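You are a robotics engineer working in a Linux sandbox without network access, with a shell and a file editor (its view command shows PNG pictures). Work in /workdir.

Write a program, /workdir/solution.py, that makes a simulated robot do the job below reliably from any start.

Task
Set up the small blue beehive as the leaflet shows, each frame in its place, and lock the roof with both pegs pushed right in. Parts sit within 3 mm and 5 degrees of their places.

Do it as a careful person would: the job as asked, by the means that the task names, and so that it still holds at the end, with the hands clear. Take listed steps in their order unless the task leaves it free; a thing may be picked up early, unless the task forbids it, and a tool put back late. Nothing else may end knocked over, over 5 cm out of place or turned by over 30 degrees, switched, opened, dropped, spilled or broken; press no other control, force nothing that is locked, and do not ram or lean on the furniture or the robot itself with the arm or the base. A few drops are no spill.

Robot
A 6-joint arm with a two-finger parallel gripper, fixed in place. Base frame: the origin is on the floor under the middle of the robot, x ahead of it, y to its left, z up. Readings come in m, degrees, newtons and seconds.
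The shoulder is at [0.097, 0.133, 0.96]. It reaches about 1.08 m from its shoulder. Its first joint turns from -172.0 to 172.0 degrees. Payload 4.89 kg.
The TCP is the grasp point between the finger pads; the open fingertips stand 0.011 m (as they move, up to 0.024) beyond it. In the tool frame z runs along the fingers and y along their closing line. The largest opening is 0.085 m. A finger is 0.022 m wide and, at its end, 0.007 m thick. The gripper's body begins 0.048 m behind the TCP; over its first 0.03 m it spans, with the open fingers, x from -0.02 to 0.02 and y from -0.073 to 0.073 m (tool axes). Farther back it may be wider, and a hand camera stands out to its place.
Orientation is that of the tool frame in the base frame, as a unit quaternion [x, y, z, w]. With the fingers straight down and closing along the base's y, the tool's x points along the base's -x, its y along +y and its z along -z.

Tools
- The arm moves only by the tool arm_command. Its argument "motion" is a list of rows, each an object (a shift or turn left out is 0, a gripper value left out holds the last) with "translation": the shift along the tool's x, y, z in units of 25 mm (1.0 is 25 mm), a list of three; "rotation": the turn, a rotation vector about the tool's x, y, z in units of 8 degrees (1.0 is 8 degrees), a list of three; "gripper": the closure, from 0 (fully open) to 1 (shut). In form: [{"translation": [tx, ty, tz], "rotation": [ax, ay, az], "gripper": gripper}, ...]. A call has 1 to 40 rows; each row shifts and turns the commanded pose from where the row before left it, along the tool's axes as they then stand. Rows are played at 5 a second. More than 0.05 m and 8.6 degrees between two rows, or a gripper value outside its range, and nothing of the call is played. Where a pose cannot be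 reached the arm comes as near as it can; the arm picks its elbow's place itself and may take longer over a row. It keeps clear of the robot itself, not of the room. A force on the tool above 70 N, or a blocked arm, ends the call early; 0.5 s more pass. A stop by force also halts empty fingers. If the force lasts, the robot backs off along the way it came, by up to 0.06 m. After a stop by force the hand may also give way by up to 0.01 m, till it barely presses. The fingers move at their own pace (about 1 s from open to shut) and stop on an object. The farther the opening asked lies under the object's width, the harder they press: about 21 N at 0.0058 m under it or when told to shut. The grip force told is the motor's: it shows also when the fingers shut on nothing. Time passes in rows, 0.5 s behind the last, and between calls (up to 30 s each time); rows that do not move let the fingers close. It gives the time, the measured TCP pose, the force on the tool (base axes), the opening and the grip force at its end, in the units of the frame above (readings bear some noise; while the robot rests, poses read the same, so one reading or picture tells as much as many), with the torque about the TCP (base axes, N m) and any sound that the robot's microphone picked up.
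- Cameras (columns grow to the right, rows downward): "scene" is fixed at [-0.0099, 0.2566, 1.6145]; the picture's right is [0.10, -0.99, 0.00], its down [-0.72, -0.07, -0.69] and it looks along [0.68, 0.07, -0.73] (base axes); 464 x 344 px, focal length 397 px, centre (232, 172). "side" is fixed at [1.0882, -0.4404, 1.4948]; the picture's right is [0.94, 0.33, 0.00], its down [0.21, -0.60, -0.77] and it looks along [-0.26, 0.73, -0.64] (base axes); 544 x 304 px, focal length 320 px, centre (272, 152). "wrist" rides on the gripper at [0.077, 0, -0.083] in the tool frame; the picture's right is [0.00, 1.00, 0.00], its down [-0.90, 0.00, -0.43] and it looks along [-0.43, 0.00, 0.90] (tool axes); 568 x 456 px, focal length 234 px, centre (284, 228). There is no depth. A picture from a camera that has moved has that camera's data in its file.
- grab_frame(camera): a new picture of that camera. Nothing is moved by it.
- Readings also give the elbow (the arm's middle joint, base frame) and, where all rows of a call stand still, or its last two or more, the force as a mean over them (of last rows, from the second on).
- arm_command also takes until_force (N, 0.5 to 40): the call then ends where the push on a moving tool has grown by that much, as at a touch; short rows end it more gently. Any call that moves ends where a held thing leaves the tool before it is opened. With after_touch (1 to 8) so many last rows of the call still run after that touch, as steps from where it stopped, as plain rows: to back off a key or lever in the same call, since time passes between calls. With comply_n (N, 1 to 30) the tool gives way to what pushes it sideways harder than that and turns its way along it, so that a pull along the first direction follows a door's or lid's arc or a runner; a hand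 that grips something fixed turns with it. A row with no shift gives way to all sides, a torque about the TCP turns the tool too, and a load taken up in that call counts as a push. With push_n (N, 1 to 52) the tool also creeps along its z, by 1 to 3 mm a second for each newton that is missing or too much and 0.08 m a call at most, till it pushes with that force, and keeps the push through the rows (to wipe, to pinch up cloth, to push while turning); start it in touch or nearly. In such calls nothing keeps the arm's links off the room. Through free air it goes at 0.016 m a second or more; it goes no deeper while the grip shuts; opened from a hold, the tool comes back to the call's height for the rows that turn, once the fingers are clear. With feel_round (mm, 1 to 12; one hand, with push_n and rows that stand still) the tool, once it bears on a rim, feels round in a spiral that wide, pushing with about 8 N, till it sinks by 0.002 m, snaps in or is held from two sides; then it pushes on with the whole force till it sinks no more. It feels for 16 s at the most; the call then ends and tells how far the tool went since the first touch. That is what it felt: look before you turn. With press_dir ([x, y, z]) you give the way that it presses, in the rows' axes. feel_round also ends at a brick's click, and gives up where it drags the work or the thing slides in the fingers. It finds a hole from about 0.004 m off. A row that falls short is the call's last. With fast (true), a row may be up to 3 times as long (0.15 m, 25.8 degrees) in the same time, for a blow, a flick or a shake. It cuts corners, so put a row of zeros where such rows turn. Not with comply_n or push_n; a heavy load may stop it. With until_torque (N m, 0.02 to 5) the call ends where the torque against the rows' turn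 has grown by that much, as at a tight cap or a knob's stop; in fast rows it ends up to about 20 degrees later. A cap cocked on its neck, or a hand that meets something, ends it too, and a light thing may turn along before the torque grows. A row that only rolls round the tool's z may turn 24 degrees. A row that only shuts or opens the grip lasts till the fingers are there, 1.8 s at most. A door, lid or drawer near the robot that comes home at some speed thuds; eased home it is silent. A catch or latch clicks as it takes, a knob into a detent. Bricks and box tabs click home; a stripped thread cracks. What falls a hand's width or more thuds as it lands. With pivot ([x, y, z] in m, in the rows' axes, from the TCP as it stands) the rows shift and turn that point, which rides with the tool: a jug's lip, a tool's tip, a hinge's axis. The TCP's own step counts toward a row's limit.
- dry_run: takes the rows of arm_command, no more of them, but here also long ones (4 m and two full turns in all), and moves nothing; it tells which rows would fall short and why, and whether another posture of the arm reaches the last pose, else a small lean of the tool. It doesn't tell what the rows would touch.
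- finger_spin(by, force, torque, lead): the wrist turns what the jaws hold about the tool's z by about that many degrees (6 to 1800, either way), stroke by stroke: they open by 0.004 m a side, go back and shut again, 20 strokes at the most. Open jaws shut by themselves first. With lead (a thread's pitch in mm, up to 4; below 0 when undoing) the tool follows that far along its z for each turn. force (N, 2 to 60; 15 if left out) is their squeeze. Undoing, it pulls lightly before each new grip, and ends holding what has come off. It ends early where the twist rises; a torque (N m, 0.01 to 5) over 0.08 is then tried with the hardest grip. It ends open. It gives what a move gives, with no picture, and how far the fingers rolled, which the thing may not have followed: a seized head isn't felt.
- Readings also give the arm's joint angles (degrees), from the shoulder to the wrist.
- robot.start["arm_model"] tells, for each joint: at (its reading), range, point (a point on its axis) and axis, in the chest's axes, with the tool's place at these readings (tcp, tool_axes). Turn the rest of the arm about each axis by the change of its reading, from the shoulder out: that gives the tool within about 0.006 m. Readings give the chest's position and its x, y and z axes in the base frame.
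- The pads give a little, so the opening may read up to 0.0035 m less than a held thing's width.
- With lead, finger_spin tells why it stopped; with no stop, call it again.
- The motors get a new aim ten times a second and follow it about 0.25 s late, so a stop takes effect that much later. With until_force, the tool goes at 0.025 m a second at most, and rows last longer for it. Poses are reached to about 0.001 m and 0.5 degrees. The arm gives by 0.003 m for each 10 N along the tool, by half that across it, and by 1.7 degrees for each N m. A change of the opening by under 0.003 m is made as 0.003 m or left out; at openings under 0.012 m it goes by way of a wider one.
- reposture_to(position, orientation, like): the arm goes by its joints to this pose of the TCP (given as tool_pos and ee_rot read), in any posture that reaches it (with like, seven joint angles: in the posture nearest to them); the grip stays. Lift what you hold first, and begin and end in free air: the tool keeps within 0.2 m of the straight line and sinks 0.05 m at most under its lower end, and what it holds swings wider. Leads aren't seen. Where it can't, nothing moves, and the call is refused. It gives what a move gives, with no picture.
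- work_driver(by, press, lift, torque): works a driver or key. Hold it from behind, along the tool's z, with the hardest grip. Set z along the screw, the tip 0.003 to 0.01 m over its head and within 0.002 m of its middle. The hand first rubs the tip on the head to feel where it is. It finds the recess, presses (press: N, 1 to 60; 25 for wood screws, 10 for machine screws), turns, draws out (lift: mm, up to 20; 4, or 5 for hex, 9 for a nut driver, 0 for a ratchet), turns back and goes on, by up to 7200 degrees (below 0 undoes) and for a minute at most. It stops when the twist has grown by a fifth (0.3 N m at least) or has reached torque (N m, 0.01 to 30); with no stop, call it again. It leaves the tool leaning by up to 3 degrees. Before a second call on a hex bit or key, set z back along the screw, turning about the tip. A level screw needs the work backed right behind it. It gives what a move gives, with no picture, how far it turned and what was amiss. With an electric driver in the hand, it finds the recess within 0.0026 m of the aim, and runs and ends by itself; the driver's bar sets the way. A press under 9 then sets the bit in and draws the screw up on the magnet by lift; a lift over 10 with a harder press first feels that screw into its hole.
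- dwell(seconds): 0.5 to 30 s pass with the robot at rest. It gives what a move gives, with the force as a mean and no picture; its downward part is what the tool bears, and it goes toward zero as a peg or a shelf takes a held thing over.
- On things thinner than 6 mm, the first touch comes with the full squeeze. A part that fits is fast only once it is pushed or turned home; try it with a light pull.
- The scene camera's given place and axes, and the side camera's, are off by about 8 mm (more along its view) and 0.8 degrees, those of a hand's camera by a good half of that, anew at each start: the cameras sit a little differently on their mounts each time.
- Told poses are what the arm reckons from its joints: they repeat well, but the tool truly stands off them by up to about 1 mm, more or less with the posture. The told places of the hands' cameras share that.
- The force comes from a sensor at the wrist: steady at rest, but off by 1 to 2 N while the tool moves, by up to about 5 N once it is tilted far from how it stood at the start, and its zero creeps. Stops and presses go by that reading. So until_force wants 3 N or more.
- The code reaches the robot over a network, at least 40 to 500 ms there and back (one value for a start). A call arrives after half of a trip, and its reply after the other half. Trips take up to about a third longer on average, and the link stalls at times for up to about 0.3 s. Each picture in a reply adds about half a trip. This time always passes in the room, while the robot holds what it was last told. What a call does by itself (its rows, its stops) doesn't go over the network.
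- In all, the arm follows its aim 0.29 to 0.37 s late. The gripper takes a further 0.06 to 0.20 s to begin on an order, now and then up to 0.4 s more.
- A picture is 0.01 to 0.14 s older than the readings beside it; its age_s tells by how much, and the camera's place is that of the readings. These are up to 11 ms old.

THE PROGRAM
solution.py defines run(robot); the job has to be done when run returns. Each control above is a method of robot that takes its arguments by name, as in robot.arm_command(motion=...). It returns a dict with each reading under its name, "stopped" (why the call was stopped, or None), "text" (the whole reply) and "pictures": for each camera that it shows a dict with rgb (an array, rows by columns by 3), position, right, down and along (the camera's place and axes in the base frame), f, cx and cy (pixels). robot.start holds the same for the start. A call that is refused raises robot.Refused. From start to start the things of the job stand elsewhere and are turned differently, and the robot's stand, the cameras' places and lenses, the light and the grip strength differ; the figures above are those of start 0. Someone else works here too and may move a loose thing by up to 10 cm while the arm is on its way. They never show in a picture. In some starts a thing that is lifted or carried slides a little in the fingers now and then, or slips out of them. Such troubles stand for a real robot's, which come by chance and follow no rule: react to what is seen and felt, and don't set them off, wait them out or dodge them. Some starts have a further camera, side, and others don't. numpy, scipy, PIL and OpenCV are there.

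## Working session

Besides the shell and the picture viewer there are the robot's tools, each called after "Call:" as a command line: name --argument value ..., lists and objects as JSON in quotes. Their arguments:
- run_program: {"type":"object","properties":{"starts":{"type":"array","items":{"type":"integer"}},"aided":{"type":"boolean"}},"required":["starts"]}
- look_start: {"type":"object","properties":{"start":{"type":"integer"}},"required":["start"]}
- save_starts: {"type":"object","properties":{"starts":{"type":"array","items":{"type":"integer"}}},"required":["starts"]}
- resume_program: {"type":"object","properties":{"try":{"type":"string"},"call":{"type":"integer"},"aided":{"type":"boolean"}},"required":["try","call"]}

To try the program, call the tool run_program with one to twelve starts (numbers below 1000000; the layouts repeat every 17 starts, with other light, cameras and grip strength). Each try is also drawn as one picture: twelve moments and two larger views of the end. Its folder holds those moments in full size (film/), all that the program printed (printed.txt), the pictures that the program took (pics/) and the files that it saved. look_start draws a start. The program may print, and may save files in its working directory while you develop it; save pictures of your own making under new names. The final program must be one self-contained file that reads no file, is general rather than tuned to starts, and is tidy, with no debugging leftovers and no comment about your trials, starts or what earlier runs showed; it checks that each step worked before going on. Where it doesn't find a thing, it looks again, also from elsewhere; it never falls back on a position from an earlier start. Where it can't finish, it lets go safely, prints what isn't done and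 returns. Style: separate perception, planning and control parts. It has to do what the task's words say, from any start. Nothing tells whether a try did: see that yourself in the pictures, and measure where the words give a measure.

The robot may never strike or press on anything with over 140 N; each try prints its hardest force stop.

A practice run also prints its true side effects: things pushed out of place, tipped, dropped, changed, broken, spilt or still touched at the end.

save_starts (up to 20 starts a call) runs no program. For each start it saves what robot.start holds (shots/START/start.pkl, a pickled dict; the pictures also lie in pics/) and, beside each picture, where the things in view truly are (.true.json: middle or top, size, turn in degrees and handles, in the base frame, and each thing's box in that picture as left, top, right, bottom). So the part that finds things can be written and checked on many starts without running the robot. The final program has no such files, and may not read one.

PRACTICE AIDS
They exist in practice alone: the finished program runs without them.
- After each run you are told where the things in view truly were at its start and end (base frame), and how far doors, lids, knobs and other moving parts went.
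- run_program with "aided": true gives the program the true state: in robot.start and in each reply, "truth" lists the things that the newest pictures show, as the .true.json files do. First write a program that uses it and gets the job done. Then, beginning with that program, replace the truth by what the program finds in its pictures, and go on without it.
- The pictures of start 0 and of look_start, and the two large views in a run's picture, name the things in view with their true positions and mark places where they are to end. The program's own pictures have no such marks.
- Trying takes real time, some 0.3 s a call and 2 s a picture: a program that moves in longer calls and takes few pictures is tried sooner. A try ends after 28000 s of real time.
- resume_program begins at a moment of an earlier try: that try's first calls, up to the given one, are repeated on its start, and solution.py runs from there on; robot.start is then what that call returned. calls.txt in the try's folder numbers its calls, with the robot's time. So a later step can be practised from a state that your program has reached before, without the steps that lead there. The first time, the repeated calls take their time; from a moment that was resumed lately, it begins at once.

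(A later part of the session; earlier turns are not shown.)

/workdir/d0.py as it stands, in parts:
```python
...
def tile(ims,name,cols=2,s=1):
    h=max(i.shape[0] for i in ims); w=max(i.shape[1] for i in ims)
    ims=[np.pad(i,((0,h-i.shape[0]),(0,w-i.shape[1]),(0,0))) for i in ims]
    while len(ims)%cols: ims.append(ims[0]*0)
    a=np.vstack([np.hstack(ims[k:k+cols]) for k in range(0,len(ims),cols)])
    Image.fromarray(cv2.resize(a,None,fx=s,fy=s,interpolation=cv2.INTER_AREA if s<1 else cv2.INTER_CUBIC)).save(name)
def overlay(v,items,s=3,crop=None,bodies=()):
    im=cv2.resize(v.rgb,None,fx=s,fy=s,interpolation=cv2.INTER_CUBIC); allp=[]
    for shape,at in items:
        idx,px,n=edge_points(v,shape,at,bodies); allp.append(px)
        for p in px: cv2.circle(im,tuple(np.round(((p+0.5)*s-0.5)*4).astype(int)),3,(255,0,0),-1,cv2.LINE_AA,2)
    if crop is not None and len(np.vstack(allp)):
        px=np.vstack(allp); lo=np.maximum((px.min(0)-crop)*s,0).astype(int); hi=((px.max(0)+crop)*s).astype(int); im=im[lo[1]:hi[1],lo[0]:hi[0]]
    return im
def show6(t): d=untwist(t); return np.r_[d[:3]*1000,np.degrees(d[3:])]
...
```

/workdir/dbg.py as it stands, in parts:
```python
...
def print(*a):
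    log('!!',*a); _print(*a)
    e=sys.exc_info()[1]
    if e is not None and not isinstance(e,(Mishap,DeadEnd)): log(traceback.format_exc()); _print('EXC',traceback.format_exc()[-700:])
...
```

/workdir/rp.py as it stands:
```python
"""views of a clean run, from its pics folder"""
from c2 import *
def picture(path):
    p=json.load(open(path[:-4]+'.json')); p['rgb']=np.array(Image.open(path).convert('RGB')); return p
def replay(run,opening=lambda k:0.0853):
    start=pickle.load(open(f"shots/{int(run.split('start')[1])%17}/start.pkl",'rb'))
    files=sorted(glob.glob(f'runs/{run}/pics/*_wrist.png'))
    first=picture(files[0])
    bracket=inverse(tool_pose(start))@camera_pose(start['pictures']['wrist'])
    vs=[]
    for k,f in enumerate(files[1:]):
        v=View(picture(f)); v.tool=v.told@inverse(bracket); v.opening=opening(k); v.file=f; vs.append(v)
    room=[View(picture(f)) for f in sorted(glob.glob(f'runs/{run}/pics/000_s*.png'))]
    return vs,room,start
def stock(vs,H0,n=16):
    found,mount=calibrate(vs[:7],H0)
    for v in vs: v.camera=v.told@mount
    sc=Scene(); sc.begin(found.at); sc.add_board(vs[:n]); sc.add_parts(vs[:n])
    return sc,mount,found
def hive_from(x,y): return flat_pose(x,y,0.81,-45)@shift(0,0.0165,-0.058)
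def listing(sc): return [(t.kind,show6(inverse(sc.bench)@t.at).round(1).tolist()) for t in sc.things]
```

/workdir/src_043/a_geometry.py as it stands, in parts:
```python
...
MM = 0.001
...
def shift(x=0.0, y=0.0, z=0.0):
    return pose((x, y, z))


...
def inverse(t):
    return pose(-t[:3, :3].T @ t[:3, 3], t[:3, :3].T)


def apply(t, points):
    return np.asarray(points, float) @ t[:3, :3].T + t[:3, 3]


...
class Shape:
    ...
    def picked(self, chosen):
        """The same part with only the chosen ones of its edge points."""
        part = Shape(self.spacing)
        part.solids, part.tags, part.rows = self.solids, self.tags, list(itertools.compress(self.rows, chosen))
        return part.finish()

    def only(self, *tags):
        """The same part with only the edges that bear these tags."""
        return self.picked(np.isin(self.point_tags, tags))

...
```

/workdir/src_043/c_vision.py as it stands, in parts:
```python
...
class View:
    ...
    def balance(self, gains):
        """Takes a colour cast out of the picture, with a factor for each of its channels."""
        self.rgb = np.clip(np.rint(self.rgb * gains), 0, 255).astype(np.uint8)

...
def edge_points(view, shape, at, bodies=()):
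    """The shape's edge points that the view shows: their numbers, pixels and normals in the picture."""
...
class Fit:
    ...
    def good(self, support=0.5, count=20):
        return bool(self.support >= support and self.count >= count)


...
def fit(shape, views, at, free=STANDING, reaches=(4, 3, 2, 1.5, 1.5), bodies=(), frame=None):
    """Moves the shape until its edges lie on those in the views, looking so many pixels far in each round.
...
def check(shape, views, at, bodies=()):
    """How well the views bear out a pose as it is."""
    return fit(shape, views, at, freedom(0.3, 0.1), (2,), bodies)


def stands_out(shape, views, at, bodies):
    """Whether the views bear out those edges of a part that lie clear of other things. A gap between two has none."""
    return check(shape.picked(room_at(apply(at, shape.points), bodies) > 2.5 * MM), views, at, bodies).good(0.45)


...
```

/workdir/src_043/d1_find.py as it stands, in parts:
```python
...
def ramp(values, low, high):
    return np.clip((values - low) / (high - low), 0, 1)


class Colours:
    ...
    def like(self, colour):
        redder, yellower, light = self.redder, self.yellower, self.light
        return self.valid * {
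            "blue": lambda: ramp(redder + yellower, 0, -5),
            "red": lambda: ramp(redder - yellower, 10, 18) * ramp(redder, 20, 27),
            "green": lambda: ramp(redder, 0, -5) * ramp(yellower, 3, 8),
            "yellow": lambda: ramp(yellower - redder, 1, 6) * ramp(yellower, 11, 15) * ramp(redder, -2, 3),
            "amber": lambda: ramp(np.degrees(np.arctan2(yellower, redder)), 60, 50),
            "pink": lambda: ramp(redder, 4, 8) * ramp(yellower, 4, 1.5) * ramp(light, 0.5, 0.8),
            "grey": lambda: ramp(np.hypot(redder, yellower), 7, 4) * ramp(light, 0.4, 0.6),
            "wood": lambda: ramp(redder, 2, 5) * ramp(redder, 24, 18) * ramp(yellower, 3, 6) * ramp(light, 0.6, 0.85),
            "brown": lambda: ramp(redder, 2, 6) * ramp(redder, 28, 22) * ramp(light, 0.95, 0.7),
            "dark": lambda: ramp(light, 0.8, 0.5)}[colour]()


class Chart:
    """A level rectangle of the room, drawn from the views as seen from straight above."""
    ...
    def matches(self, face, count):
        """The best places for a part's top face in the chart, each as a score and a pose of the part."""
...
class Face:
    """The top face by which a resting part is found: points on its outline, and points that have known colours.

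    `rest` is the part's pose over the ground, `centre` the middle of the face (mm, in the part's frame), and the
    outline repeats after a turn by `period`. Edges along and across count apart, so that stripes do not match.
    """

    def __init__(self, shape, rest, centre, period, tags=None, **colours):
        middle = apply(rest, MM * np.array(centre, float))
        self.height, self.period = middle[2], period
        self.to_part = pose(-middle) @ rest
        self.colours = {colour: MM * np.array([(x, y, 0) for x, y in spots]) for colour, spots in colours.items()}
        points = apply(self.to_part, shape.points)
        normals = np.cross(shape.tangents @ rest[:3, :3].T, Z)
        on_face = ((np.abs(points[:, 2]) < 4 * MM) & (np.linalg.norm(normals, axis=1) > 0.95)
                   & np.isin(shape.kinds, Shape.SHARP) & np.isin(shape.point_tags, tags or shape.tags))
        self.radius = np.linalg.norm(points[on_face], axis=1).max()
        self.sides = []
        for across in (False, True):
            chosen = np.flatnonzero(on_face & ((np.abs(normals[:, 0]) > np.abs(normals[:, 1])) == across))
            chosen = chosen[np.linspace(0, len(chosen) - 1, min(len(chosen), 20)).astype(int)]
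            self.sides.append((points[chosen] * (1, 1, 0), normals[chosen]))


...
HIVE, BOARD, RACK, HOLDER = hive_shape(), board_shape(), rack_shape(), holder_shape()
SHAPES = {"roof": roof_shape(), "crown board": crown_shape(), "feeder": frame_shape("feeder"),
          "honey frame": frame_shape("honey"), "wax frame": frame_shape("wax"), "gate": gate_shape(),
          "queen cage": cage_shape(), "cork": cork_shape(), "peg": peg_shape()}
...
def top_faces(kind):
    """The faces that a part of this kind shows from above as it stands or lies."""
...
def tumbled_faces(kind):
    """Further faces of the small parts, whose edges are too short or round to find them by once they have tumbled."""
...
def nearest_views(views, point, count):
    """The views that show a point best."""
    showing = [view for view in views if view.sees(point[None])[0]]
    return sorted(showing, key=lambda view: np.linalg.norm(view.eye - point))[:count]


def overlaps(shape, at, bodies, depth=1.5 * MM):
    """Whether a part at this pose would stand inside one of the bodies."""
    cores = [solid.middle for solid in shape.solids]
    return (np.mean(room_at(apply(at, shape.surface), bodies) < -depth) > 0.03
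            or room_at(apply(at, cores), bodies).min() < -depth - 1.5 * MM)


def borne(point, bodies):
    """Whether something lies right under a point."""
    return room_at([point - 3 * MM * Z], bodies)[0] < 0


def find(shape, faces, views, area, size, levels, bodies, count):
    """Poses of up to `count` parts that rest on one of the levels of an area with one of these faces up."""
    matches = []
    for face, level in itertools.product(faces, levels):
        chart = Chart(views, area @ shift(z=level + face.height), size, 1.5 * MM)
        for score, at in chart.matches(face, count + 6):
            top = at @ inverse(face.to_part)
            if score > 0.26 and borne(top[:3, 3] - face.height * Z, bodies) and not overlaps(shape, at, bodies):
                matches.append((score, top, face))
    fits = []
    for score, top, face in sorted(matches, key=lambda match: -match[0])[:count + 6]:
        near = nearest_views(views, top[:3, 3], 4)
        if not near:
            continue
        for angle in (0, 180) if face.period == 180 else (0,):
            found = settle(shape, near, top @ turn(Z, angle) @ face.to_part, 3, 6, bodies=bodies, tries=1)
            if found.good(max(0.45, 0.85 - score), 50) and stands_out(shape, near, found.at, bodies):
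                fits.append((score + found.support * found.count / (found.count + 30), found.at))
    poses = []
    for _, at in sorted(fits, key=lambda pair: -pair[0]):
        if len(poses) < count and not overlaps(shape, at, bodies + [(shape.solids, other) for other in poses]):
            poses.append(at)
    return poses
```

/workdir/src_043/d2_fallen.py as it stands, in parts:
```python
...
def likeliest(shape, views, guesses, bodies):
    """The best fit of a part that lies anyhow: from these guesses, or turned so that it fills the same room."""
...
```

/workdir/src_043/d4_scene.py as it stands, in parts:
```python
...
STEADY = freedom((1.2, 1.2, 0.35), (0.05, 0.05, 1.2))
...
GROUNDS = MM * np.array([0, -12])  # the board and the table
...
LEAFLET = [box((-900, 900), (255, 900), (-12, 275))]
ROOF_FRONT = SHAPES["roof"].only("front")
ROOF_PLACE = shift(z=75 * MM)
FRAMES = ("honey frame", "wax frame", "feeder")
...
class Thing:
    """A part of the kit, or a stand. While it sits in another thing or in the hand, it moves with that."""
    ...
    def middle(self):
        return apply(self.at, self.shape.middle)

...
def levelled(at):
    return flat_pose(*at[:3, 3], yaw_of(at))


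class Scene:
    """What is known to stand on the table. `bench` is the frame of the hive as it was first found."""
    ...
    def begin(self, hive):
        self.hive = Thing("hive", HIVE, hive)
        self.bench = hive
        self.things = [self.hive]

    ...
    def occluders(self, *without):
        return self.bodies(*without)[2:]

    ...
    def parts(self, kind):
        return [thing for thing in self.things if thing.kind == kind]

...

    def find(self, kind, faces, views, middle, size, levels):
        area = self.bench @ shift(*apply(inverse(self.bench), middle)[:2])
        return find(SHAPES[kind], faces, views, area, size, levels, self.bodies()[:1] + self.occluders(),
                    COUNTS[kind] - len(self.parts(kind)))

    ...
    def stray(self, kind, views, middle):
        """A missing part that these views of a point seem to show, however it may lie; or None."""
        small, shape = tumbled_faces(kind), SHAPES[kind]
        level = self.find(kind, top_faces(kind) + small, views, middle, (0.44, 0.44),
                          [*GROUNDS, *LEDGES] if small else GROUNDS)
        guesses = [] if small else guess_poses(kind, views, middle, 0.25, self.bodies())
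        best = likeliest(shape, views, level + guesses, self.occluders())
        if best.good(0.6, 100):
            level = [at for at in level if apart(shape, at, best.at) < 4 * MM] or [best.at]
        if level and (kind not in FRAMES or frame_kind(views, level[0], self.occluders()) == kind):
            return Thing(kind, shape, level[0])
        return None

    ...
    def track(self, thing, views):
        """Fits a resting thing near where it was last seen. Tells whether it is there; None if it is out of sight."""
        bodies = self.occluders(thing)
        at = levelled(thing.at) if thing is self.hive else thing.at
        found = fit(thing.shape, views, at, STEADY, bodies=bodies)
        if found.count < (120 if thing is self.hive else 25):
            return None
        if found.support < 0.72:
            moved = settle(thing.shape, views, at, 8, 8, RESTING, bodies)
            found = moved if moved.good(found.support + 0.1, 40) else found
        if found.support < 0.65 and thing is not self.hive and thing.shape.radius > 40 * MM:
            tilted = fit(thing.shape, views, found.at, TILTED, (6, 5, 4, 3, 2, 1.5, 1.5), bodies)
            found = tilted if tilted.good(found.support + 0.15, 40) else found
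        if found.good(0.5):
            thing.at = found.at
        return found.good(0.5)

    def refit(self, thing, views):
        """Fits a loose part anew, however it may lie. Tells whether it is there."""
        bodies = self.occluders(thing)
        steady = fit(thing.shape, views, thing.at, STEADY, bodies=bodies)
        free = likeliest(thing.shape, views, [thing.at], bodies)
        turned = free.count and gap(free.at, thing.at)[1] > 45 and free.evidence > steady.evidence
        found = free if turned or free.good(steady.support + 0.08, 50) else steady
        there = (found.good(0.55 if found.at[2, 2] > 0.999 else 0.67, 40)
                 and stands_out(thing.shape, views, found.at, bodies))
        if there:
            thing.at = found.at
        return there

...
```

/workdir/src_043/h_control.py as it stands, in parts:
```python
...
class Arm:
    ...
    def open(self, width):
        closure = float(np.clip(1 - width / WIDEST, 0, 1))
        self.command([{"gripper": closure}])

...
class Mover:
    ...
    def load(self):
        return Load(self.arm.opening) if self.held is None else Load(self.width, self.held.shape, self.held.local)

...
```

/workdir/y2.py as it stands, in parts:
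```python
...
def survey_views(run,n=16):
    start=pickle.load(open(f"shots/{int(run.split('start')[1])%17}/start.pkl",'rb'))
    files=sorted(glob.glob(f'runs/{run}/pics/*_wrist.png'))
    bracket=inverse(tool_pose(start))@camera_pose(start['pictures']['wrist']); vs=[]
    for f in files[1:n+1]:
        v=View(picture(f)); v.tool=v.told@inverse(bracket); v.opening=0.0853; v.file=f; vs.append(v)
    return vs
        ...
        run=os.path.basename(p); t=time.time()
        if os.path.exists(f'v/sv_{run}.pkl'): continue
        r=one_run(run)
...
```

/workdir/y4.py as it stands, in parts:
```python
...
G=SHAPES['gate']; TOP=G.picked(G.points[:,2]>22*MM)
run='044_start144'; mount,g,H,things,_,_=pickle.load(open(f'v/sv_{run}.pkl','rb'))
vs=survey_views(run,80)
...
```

```bash
cd /workdir && python - <<'E'
p='src/d4_scene.py'; s=open(p).read()
def rep(a,b):
    global s
    assert s.count(a)==1,a
    s=s.replace(a,b)
rep('''ROOF_FRONT = SHAPES["roof"].only("front")
''','''GATE_TOP = SHAPES["gate"].picked(SHAPES["gate"].points[:, 2] > 22 * MM)
ROOF_FRONT = SHAPES["roof"].only("front")
''')
rep('''    def find(self, kind, faces, views, middle, size, levels):
        area = self.bench @ shift(*apply(inverse(self.bench), middle)[:2])
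        return find(SHAPES[kind], faces,''','''    def showing(self, kind):
        """The edges to find a part by. The gate goes by its top until the holder that hides its foot is known."""
        return GATE_TOP if kind == "gate" and not self.parts("holder") else SHAPES[kind]

    def find(self, kind, faces, views, middle, size, levels):
        area = self.bench @ shift(*apply(inverse(self.bench), middle)[:2])
        return find(self.showing(kind), faces,''')
rep('small, shape = tumbled_faces(kind), SHAPES[kind]','small, shape = tumbled_faces(kind), self.showing(kind)')
rep('return Thing(kind, shape, level[0])','return Thing(kind, SHAPES[kind], level[0])')
rep('''        bodies = self.occluders(thing)
        steady = fit(thing.shape, views, thing.at, STEADY, bodies=bodies)
        free = likeliest(thing.shape, views, [thing.at], bodies)''','''        shape, bodies = self.showing(thing.kind), self.occluders(thing)
        steady = fit(shape, views, thing.at, STEADY, bodies=bodies)
        free = likeliest(shape, views, [thing.at], bodies)''')
rep('''        there = (found.good(0.55 if found.at[2, 2] > 0.999 else 0.67, 40)
                 and stands_out(thing.shape, views, found.at, bodies))''','''        there = found.good(0.55 if found.at[2, 2] > 0.999 else 0.67, 40) and stands_out(shape, views, found.at, bodies)''')
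open(p,'w').write(s)
p='src/d1_find.py'; s=open(p).read()
rep('ramp(yellower, 11, 15)','ramp(yellower, 10, 13)')
open(p,'w').write(s)
E
grep -n '"yellow"\|yellow=' src/*.py; grep -n 'refit' src/*.py; awk 'length>120{print FILENAME": "FNR}' src/*.py
cat > y5.py <<'E'
from y2 import *
if sys.argv[1]=='044':
    run='044_start144'; mount,g,H,things,_,_=pickle.load(open(f'v/sv_{run}.pkl','rb'))
    vs=survey_views(run,80)
    for v in vs: v.camera=v.told@mount; v.balance(g)
    sc=Scene(); sc.begin(H)
    sc.things+=[Thing(k,{'board':BOARD,'rack':RACK}.get(k) or SHAPES[k],at) for k,at in things if k not in('hive','gate','holder')]
    for a,b,c,spot in ((16,21,21,(0,-16)),(21,26,26,(0,90)),(26,31,31,(0,-140)),(31,36,40,(220,90)),(40,45,45,(-220,90)),(45,50,54,(220,-140)),(54,59,59,(-220,-140)),(59,64,64,(440,90)),(69,74,78,(440,-140))):
        part=sc.stray('gate',vs[a:b],apply(H,MM*np.array([*spot,50])))
        print(spot,'stray',part and show6(inverse(H)@part.at).round(1),end=' ')
        if part:
            sc.things.append(part); print(sc.refit(part,vs[a:c]),show6(inverse(H)@part.at).round(1),end=''); sc.things.remove(part)
        print(flush=True)
for p in sorted(glob.glob(f'v/sv_{sys.argv[1]}*.pkl')):
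    run=p[5:-4]; mount,g,H,things,_,_=pickle.load(open(p,'rb'))
    vs=survey_views(run)
    for v in vs: v.camera=v.told@mount; v.balance(g)
    sc=Scene(); sc.begin(H); row=[]
    for k,at in things[1:]:
        if k in SHAPES:
            face=top_faces(k)[0]; shape=sc.showing(k); top=at@inverse(face.to_part)
            score=Chart(vs,levelled(top),(0.3,0.3) if k in('roof','crown board') else (0.15,0.15),1.5*MM).matches(face,3)
            score=min(score,key=lambda m:np.linalg.norm((m[1]@inverse(face.to_part))[:3,3]-top[:3,3]))[0]
            f=check(shape,nearest_views(vs,top[:3,3],4),at,sc.occluders())
            row.append('%s %.2f %+.2f'%(k[:4],score,f.support-max(0.45,0.85-score)))
            if k=='gate':
                got=sc.find(k,top_faces(k),vs,apply(H,(0.02,-0.04,0)),(1.2,0.6),GROUNDS)
                row.append('(%.1fmm)'%(1000*np.linalg.norm(got[0][:3,3]-at[:3,3])) if got else '(NONE)')
        if k in SHAPES or k=='board': sc.things.append(Thing(k,{'board':BOARD}.get(k) or SHAPES[k],at))
    print(run[-3:],' '.join(row),flush=True)
E
(timeout 560 python y5.py 042 > y5_a.txt 2>&1 &) ; timeout 560 python y5.py 044 > y5_b.txt 2>&1; sleep 3; cat y5_a.txt y5_b.txt
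```

```text
src/d1_find.py:25:            "yellow": lambda: ramp(yellower - redder, 1, 6) * ramp(yellower, 10, 13) * ramp(redder, -2, 3),
src/d1_find.py:135:BODY_COLOURS = {"feeder": "green", "gate": "yellow", "queen cage": "pink", "roof": "grey", "peg": "brown"}
src/d1_find.py:154:        return [face(upright, (0, 0, 52), 180, yellow=lattice((-18, -6, 6, 18), (0,)))]
src/d4_scene.py:187:    def refit(self, thing, views):
src/i_job.py:92:        if not self.scene.refit(part, views):
126 roof 0.67 +0.50 crow 0.85 +0.44 feed 0.46 +0.28 hone 0.55 +0.36 hone 0.54 +0.37 wax  0.60 +0.46 wax  0.52 +0.36 gate 0.53 +0.49 (0.0mm) quee 0.70 +0.43 cork 0.48 +0.39 peg 0.77 +0.30 peg 0.69 +0.19
127 roof 0.72 +0.40 crow 0.62 +0.33 feed 0.44 +0.25 hone 0.50 +0.33 hone 0.51 +0.33 wax  0.52 +0.42 wax  0.47 +0.36 gate 0.49 +0.40 (0.0mm) quee 0.70 +0.43 cork 0.49 +0.33 peg 0.67 +0.41 peg 0.61 +0.35
128 roof 0.56 +0.45 crow 0.72 +0.38 feed 0.42 +0.19 hone 0.53 +0.33 hone 0.53 +0.33 wax  0.52 +0.31 wax  0.54 +0.23 gate 0.35 +0.38 (0.0mm) quee 0.74 +0.35 cork 0.51 +0.32 peg 0.61 +0.40 peg 0.62 +0.34
129 roof 0.47 +0.40 crow 0.69 +0.33 feed 0.34 +0.14 hone 0.47 +0.32 hone 0.46 +0.26 wax  0.48 +0.33 wax  0.44 +0.26 gate 0.39 +0.30 (0.1mm) quee 0.72 +0.38 cork 0.58 +0.22 peg 0.59 +0.34 peg 0.61 +0.29
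130 roof 0.62 +0.46 crow 0.61 +0.43 feed 0.39 +0.17 hone 0.51 +0.31 hone 0.48 +0.33 wax  0.54 +0.36 wax  0.48 +0.32 gate 0.41 +0.51 (0.1mm) quee 0.74 +0.36 cork 0.52 +0.26 peg 0.68 +0.34 peg 0.60 +0.37
131 roof 0.65 +0.37 crow 0.60 +0.31 feed 0.40 +0.22 hone 0.48 +0.31 hone 0.45 +0.26 wax  0.49 +0.33 wax  0.44 +0.30 gate 0.37 +0.33 (0.0mm) quee 0.72 +0.30 cork 0.46 +0.29 peg 0.69 +0.21 peg 0.59 +0.22
132 roof 0.74 +0.42 crow 0.79 +0.42 feed 0.43 +0.19 hone 0.56 +0.39 hone 0.54 +0.33 wax  0.50 +0.39 wax  0.54 +0.29 gate 0.45 +0.42 (0.1mm) quee 0.62 +0.40 cork 0.56 +0.24 peg 0.71 +0.36 peg 0.59 +0.38
133 roof 0.65 +0.49 crow 0.84 +0.39 feed 0.40 +0.24 hone 0.53 +0.37 hone 0.55 +0.32 wax  0.61 +0.39 wax  0.55 +0.24 gate 0.41 +0.40 (0.1mm) quee 0.58 +0.47 cork 0.50 +0.34 peg 0.74 +0.31 peg 0.60 +0.37
134 roof 0.68 +0.50 crow 0.71 +0.36 feed 0.46 +0.23 hone 0.56 +0.42 hone 0.53 +0.38 wax  0.53 +0.44 wax  0.53 +0.40 gate 0.42 +0.46 (0.0mm) quee 0.66 +0.40 cork 0.64 +0.36 peg 0.76 +0.42 peg 0.70 +0.35
135 roof 0.74 +0.48 crow 0.71 +0.39 feed 0.46 +0.28 hone 0.56 +0.37 hone 0.56 +0.38 wax  0.55 +0.41 wax  0.61 +0.39 gate 0.45 +0.51 (0.1mm) quee 0.83 +0.42 cork 0.56 +0.42 peg 0.72 +0.35 peg 0.65 +0.33
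136 roof 0.60 +0.39 crow 0.72 +0.40 feed 0.42 +0.19 hone 0.50 +0.36 hone 0.54 +0.34 wax  0.57 +0.37 wax  0.55 +0.31 gate 0.26 +0.29 (0.1mm) quee 0.64 +0.35 cork 0.47 +0.31 peg 0.62 +0.28 peg 0.61 +0.29
137 roof 0.57 +0.48 crow 0.81 +0.39 feed 0.39 +0.17 hone 0.52 +0.31 hone 0.55 +0.28 wax  0.55 +0.33 wax  0.53 +0.27 gate 0.41 +0.32 (0.9mm) quee 0.71 +0.11 cork 0.51 +0.26 peg 0.63 +0.37 peg 0.59 +0.18
(0, -16) stray None 
(0, 90) stray None 
(0, -140) stray None 
(220, 90) stray [ 297.6 -141.2    0.8    1.2   -4.  -179.4] True [ 298.5 -141.6    0.2    1.2   -4.  -179.8]
(-220, 90) stray None 
(220, -140) stray [ 297.7 -140.     0.1   -0.     0.    -0.3] True [ 298.2 -139.6    0.3   -0.     0.    -0.2]
(-220, -140) stray None 
(440, 90) stray None 
(440, -140) stray [ 300.  -139.8    1.3    2.    -1.3 -179.4] True [ 299.3 -140.     0.3    2.    -1.3 -179.6]
138 roof 0.64 +0.46 crow 0.85 +0.49 feed 0.45 +0.30 hone 0.56 +0.40 hone 0.53 +0.35 wax  0.59 +0.41 wax  0.52 +0.34 gate 0.31 +0.36 (0.1mm) quee 0.69 +0.27 cork 0.69 +0.40 peg 0.71 +0.38 peg 0.73 +0.30
139 roof 0.71 +0.46 crow 0.68 +0.32 feed 0.39 +0.18 hone 0.49 +0.31 hone 0.46 +0.33 wax  0.49 +0.32 wax  0.45 +0.30 gate 0.39 +0.23 (0.3mm) quee 0.69 +0.45 cork 0.57 +0.28 peg 0.67 +0.25 peg 0.60 +0.14
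140 roof 0.70 +0.37 crow 0.68 +0.35 feed 0.40 +0.12 hone 0.50 +0.30 hone 0.51 +0.28 wax  0.51 +0.30 wax  0.52 +0.33 gate 0.42 +0.37 (0.2mm) quee 0.67 +0.27 cork 0.62 +0.31 peg 0.54 +0.31 peg 0.54 +0.24
141 roof 0.44 +0.49 crow 0.80 +0.36 feed 0.45 +0.24 hone 0.56 +0.39 hone 0.55 +0.35 wax  0.55 +0.42 wax  0.58 +0.29 gate 0.58 +0.42 (0.2mm) quee 0.62 +0.43 cork 0.47 +0.26 peg 0.64 +0.38 peg 0.61 +0.30
142 roof 0.66 +0.46 crow 0.75 +0.25 feed 0.46 +0.21 hone 0.49 +0.37 hone 0.50 +0.30 wax  0.49 +0.38 wax  0.50 +0.35 gate 0.49 +0.45 (0.1mm) quee 0.69 +0.31 cork 0.56 +0.30 peg 0.56 +0.29 peg 0.63 +0.26
143 roof 0.65 +0.50 crow 0.81 +0.38 feed 0.45 +0.20 hone 0.54 +0.42 hone 0.54 +0.39 wax  0.60 +0.41 wax  0.55 +0.35 gate 0.52 +0.44 (0.0mm) quee 0.65 +0.46 cork 0.51 +0.40 peg 0.74 +0.40 peg 0.68 +0.31
144 roof 0.76 +0.39 crow 0.60 +0.34 feed 0.45 +0.24 hone 0.51 +0.37 hone 0.49 +0.33 wax  0.49 +0.41 wax  0.47 +0.36 gate 0.45 +0.35 (0.1mm) quee 0.69 +0.35 cork 0.45 +0.35 peg 0.67 +0.33 peg 0.59 +0.27
145 roof 0.55 +0.45 crow 0.70 +0.34 feed 0.43 +0.17 hone 0.55 +0.35 hone 0.53 +0.29 wax  0.55 +0.35 wax  0.57 +0.27 gate 0.45 +0.47 (0.1mm) quee 0.76 +0.36 cork 0.52 +0.33 peg 0.64 +0.38 peg 0.61 +0.29
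146 roof 0.53 +0.46 crow 0.70 +0.29 feed 0.44 +0.18 hone 0.48 +0.37 hone 0.49 +0.33 wax  0.52 +0.37 wax  0.43 +0.27 gate 0.43 +0.42 (0.1mm) quee 0.69 +0.41 cork 0.60 +0.32 peg 0.66 +0.32 peg 0.59 +0.29
147 roof 0.56 +0.45 crow 0.63 +0.39 feed 0.39 +0.17 hone 0.53 +0.35 hone 0.54 +0.33 wax  0.59 +0.47 wax  0.53 +0.37 gate 0.32 +0.40 (0.0mm) quee 0.76 +0.37 cork 0.54 +0.31 peg 0.65 +0.42 peg 0.68 +0.37
148 roof 0.66 +0.48 crow 0.66 +0.43 feed 0.45 +0.34 hone 0.52 +0.39 hone 0.53 +0.37 wax  0.56 +0.40 wax  0.52 +0.34 gate 0.37 +0.38 (0.1mm) quee 0.81 +0.43 cork 0.52 +0.37 peg 0.74 +0.39 peg 0.66 +0.39
149 roof 0.71 +0.39 crow 0.80 +0.41 feed 0.44 +0.35 hone 0.54 +0.38 hone 0.51 +0.34 wax  0.58 +0.42 wax  0.55 +0.36 gate 0.37 +0.43 (0.2mm) quee 0.67 +0.46 cork 0.45 +0.26 peg 0.73 +0.33 peg 0.61 +0.30
```

```bash
cd /workdir && python - <<'E'
p='src/d1_find.py'; s=open(p).read()
def rep(a,b):
    global s
    assert s.count(a)==1,a
    s=s.replace(a,b)
rep('''    outline repeats after a turn by `period`. Edges along and across count apart, so that stripes do not match.
''','''    outline repeats after a turn by `period`. Edges along and across count apart, so that stripes do not match.
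    A match that scores over `least` is worth a closer fit.
''')
rep('period, tags=None, **colours):','period, tags=None, least=0.26, **colours):')
rep('self.height, self.period = middle[2], period','self.height, self.period, self.least = middle[2], period, least')
rep('face(upright, (0, 0, 52), 180, yellow=','face(upright, (0, 0, 52), 180, least=0.15, yellow=')
rep('''            if score > 0.26 and borne(top[:3, 3] - face.height * Z, bodies) and not overlaps(shape, at, bodies):''','''            if score > face.least and borne(top[:3, 3] - face.height * Z, bodies) and not overlaps(shape, at, bodies):''')
open(p,'w').write(s)
E
awk 'length>120{print FILENAME": "FNR}' src/*.py
cat > y6.py <<'E'
from y2 import *
if sys.argv[1]=='044':
    run='044_start144'; mount,g,H,things,_,_=pickle.load(open(f'v/sv_{run}.pkl','rb'))
    vs=survey_views(run,80)
    for v in vs: v.camera=v.told@mount; v.balance(g)
    sc=Scene(); sc.begin(H)
    sc.things+=[Thing(k,{'board':BOARD,'rack':RACK}.get(k) or SHAPES[k],at) for k,at in things if k not in('hive','gate','holder')]
    for a,b,c,spot in ((16,21,21,(0,-16)),(21,26,26,(0,90)),(26,31,31,(0,-140)),(31,36,40,(220,90)),(40,45,45,(-220,90)),(45,50,54,(220,-140)),(54,59,59,(-220,-140)),(59,64,64,(440,90)),(69,74,78,(440,-140))):
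        part=sc.stray('gate',vs[a:b],apply(H,MM*np.array([*spot,50])))
        print(spot,'stray',part and show6(inverse(H)@part.at).round(1),end=' ')
        if part:
            sc.things.append(part); print(sc.refit(part,vs[a:c]),show6(inverse(H)@part.at).round(1),end=''); sc.things.remove(part)
        print(flush=True)
for p in sorted(glob.glob(f'v/sv_{sys.argv[1]}*.pkl')):
    run=p[5:-4]; mount,g,H,things,_,_=pickle.load(open(p,'rb'))
    vs=survey_views(run)
    for v in vs: v.camera=v.told@mount; v.balance(g)
    sc=Scene(); sc.begin(H)
    sc.things+=[Thing(k,{'board':BOARD}.get(k) or SHAPES[k],at) for k,at in things if k in('board','roof','crown board',*FRAMES)]
    at=[at for k,at in things if k=='gate'][0]; hold=[at for k,at in things if k=='holder'][0]
    look=lambda: sc.find('gate',top_faces('gate'),vs,apply(H,(0.02,-0.04,0)),(1.2,0.6),GROUNDS)
    got=look()
    sc.things.append(Thing('cork',SHAPES['gate'],at)); ghosts=look()
    print(run[-3:],show6(inverse(H)@got[0]).round(1) if got else 'NONE','moved %.1f'%(1000*np.linalg.norm(got[0][:3,3]-at[:3,3])),'ghosts',len(ghosts),flush=True)
E
(timeout 560 python y6.py 042 > y5_a.txt 2>&1 &) ; timeout 560 python y6.py 044 > y5_b.txt 2>&1; sleep 3; cat y5_a.txt y5_b.txt
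```

```text
126 [ 298.1 -140.4    0.2   -0.    -0.     0.1] moved 0.0 ghosts 0
127 [ 297.8 -140.3   -0.4   -0.    -0.    -0.2] moved 0.0 ghosts 0
128 [ 297.7 -140.2   -0.4    0.    -0.    -0.5] moved 0.0 ghosts 0
129 [ 297.7 -140.7   -0.1    0.    -0.    -0.9] moved 0.1 ghosts 0
130 [ 297.9 -140.3    0.1   -0.    -0.     0.1] moved 0.1 ghosts 0
131 [ 298.  -140.5   -0.6   -0.    -0.    -0.6] moved 0.0 ghosts 0
132 [ 297.8 -140.7    0.1    0.    -0.    -0.8] moved 0.1 ghosts 0
133 [ 298.5 -140.     0.3   -0.    -0.     0.3] moved 0.1 ghosts 0
134 [ 297.4 -140.2    0.3    0.    -0.    -0.2] moved 0.0 ghosts 0
135 [ 297.6 -140.5    0.1   -0.    -0.    -0.3] moved 0.1 ghosts 0
136 [ 297.8 -140.3    0.    -0.    -0.    -0.4] moved 0.1 ghosts 0
137 [ 298.  -140.4    0.2   -0.     0.     0.1] moved 0.9 ghosts 0
(0, -16) stray None 
(0, 90) stray None 
(0, -140) stray None 
(220, 90) stray [ 297.6 -141.2    0.8    1.2   -4.  -179.4] True [ 298.5 -141.6    0.2    1.2   -4.  -179.8]
(-220, 90) stray None 
(220, -140) stray [ 297.7 -140.     0.1   -0.     0.    -0.3] True [ 298.2 -139.6    0.3   -0.     0.    -0.2]
(-220, -140) stray None 
(440, 90) stray None 
(440, -140) stray [ 300.  -139.8    1.3    2.    -1.3 -179.4] True [ 299.3 -140.     0.3    2.    -1.3 -179.6]
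138 [ 298.1 -140.     0.2   -0.     0.    -0.2] moved 0.1 ghosts 0
139 [ 297.7 -140.7   -0.2    0.    -0.    -1.7] moved 0.3 ghosts 0
140 [ 298.5 -139.4    0.2   -0.    -0.    -0. ] moved 0.2 ghosts 0
141 [ 297.6 -140.6    0.     0.    -0.    -0.5] moved 0.2 ghosts 0
142 [ 298.1 -140.1   -0.3    0.    -0.    -0.6] moved 0.1 ghosts 0
143 [ 298.2 -140.7    0.1    0.     0.     0.1] moved 0.0 ghosts 0
144 [ 298.2 -139.3   -0.2   -0.    -0.     0.6] moved 0.1 ghosts 0
145 [ 297.4 -140.2    0.6    0.     0.    -0. ] moved 0.1 ghosts 0
146 [ 298.3 -140.4   -0.5   -0.    -0.     1.1] moved 0.1 ghosts 0
147 [ 297.9 -140.7   -0.     0.    -0.    -0.4] moved 0.0 ghosts 1
148 [ 298.  -140.3    0.1    0.     0.    -0.2] moved 0.1 ghosts 0
149 [ 298.2 -140.     0.     0.    -0.     0.2] moved 0.2 ghosts 0
```

```bash
cd /workdir && cat > y7.py <<'E'
from y2 import *
def setup(run,n):
    mount,g,H,things,_,_=pickle.load(open(f'v/sv_{run}.pkl','rb')); vs=survey_views(run,n)
    for v in vs: v.camera=v.told@mount; v.balance(g)
    sc=Scene(); sc.begin(H); return vs,sc,H,things
vs,sc,H,things=setup('044_start147',16)
sc.things+=[Thing(k,{'board':BOARD}.get(k) or SHAPES[k],at) for k,at in things if k in('board','roof','crown board',*FRAMES)]
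at=[at for k,at in things if k=='gate'][0]; sc.things.append(Thing('cork',SHAPES['gate'],at))
gh=sc.find('gate',top_faces('gate'),vs,apply(H,(0.02,-0.04,0)),(1.2,0.6),GROUNDS)[0]
print('ghost',show6(inverse(H)@gh).round(1)); near=nearest_views(vs,apply(gh,(0,0,0.052)),4)
f=check(GATE_TOP,near,gh,sc.occluders()); print(f.support,f.count)
tile([overlay(v,[(GATE_TOP,gh)],3,40,sc.occluders()) for v in near if len(edge_points(v,GATE_TOP,gh,sc.occluders())[0])],'v/a.png',4)
vs,sc,H,things=setup('044_start144',80)
sc.things+=[Thing(k,{'board':BOARD,'rack':RACK}.get(k) or SHAPES[k],at) for k,at in things if k not in('hive','gate','holder')]
at=[at for k,at in things if k=='gate'][0]; face=top_faces('gate')[0]
for a,b,spot in ((31,36,(220,90)),(69,74,(440,-140))):
    lv=sc.find('gate',[face],vs[a:b],apply(H,MM*np.array([*spot,50])),(0.44,0.44),GROUNDS)
    print(spot,[show6(inverse(H)@x).round(1) for x in lv],Chart(vs[a:b],at@shift(z=face.height),(0.1,0.1),1.5*MM).matches(face,1)[0][0])
E
python y7.py
```

```text
ghost [-297.9   76.5    0.3    0.    -0.    90.3]
0.6637931034482759 116
(220, 90) [array([ 291.2, -124. ,   -0.1,    0. ,    0. ,  175.4])] 0.4998823404312134
(440, -140) [array([ 298.8, -139.2,    0.4,   -0. ,   -0. ,    0.7])] 0.3982936441898346
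```

View /workdir/v/a.png

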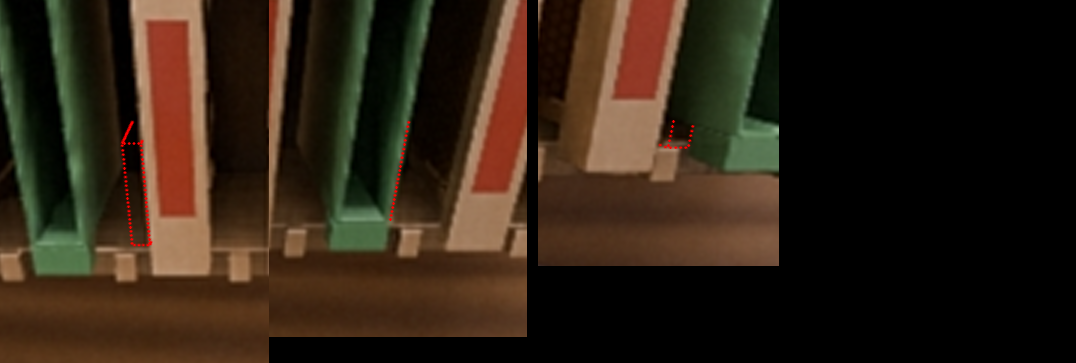

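```bash
cd /workdir && sed -i 's/least=0.15, yellow/least=0.2, yellow/' src/d1_find.py && python build.py && diff solution_043.py solution.py; awk 'length>120{print FILENAME": "FNR}' solution.py; python -m pyflakes solution.py 2>&1 | head; cp solution.py solution_045.py; cp -r src src_045; md5sum solution.py; timeout 300 python y6.py 044 | tail -12
```

```text
816c816
<             "yellow": lambda: ramp(yellower - redder, 1, 6) * ramp(yellower, 11, 15) * ramp(redder, -2, 3),
---
>             "yellow": lambda: ramp(yellower - redder, 1, 6) * ramp(yellower, 10, 13) * ramp(redder, -2, 3),
892a893
>     A match that scores over `least` is worth a closer fit.
895c896
<     def __init__(self, shape, rest, centre, period, tags=None, **colours):
---
>     def __init__(self, shape, rest, centre, period, tags=None, least=0.26, **colours):
897c898
<         self.height, self.period = middle[2], period
---
>         self.height, self.period, self.least = middle[2], period, least
945c946
<         return [face(upright, (0, 0, 52), 180, yellow=lattice((-18, -6, 6, 18), (0,)))]
---
>         return [face(upright, (0, 0, 52), 180, least=0.2, yellow=lattice((-18, -6, 6, 18), (0,)))]
991c992
<             if score > 0.26 and borne(top[:3, 3] - face.height * Z, bodies) and not overlaps(shape, at, bodies):
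---
>             if score > face.least and borne(top[:3, 3] - face.height * Z, bodies) and not overlaps(shape, at, bodies):
1308a1310
> GATE_TOP = SHAPES["gate"].picked(SHAPES["gate"].points[:, 2] > 22 * MM)
1393a1396,1399
>     def showing(self, kind):
>         """The edges to find a part by. The gate goes by its top until the holder that hides its foot is known."""
>         return GATE_TOP if kind == "gate" and not self.parts("holder") else SHAPES[kind]
> 
1396c1402
<         return find(SHAPES[kind], faces, views, area, size, levels, self.bodies()[:1] + self.occluders(),
---
>         return find(self.showing(kind), faces, views, area, size, levels, self.bodies()[:1] + self.occluders(),
1408c1414
<         small, shape = tumbled_faces(kind), SHAPES[kind]
---
>         small, shape = tumbled_faces(kind), self.showing(kind)
1416c1422
<             return Thing(kind, shape, level[0])
---
>             return Thing(kind, SHAPES[kind], level[0])
1468,1470c1474,1476
<         bodies = self.occluders(thing)
<         steady = fit(thing.shape, views, thing.at, STEADY, bodies=bodies)
<         free = likeliest(thing.shape, views, [thing.at], bodies)
---
>         shape, bodies = self.showing(thing.kind), self.occluders(thing)
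>         steady = fit(shape, views, thing.at, STEADY, bodies=bodies)
>         free = likeliest(shape, views, [thing.at], bodies)
1473,1474c1479
<         there = (found.good(0.55 if found.at[2, 2] > 0.999 else 0.67, 40)
<                  and stands_out(thing.shape, views, found.at, bodies))
---
>         there = found.good(0.55 if found.at[2, 2] > 0.999 else 0.67, 40) and stands_out(shape, views, found.at, bodies)
python3.13: No module named pyflakes
b986055334d16319ed3a40abcbe78d8f  solution.py
138 [ 298.1 -140.     0.2   -0.     0.    -0.2] moved 0.1 ghosts 0
139 [ 297.7 -140.7   -0.2    0.    -0.    -1.7] moved 0.3 ghosts 0
140 [ 298.5 -139.4    0.2   -0.    -0.    -0. ] moved 0.2 ghosts 0
141 [ 297.6 -140.6    0.     0.    -0.    -0.5] moved 0.2 ghosts 0
142 [ 298.1 -140.1   -0.3    0.    -0.    -0.6] moved 0.1 ghosts 0
143 [ 298.2 -140.7    0.1    0.     0.     0.1] moved 0.0 ghosts 0
144 [ 298.2 -139.3   -0.2   -0.    -0.     0.6] moved 0.1 ghosts 0
145 [ 297.4 -140.2    0.6    0.     0.    -0. ] moved 0.1 ghosts 0
146 [ 298.3 -140.4   -0.5   -0.    -0.     1.1] moved 0.1 ghosts 0
147 [ 297.9 -140.7   -0.     0.    -0.    -0.4] moved 0.0 ghosts 1
148 [ 298.  -140.3    0.1    0.     0.    -0.2] moved 0.1 ghosts 0
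149 [ 298.2 -140.     0.     0.    -0.     0.2] moved 0.2 ghosts 0
```

```bash
cd /workdir && cat > y8.py <<'E'
from y2 import *
for p in sorted(glob.glob(f'v/sv_{sys.argv[1]}*.pkl')):
    run=p[5:-4]; mount,g,H,things,_,_=pickle.load(open(p,'rb'))
    vs=survey_views(run)
    for v in vs: v.camera=v.told@mount; v.balance(g)
    sc=Scene(); sc.begin(H)
    sc.things+=[Thing('x' if k=='gate' else k,{'board':BOARD,'rack':RACK,'holder':HOLDER}.get(k) or SHAPES[k],at) for k,at in things[1:]]
    print(run[-3:],len(sc.find('gate',top_faces('gate'),vs,apply(H,(0.02,-0.04,0)),(1.2,0.6),GROUNDS)),end='; ',flush=True)
E
(timeout 300 python y8.py 042 > y5_a.txt 2>&1 &) ; timeout 300 python y8.py 044; sleep 3; cat y5_a.txt
```

```text
138 0; 139 0; 140 0; 141 0; 142 0; 143 0; 144 0; 145 0; 146 0; 147 0; 148 0; 149 0; 126 0; 127 0; 128 0; 129 0; 130 0; 131 0; 132 0; 133 0; 134 0; 135 0; 136 0; 137 0; 
```

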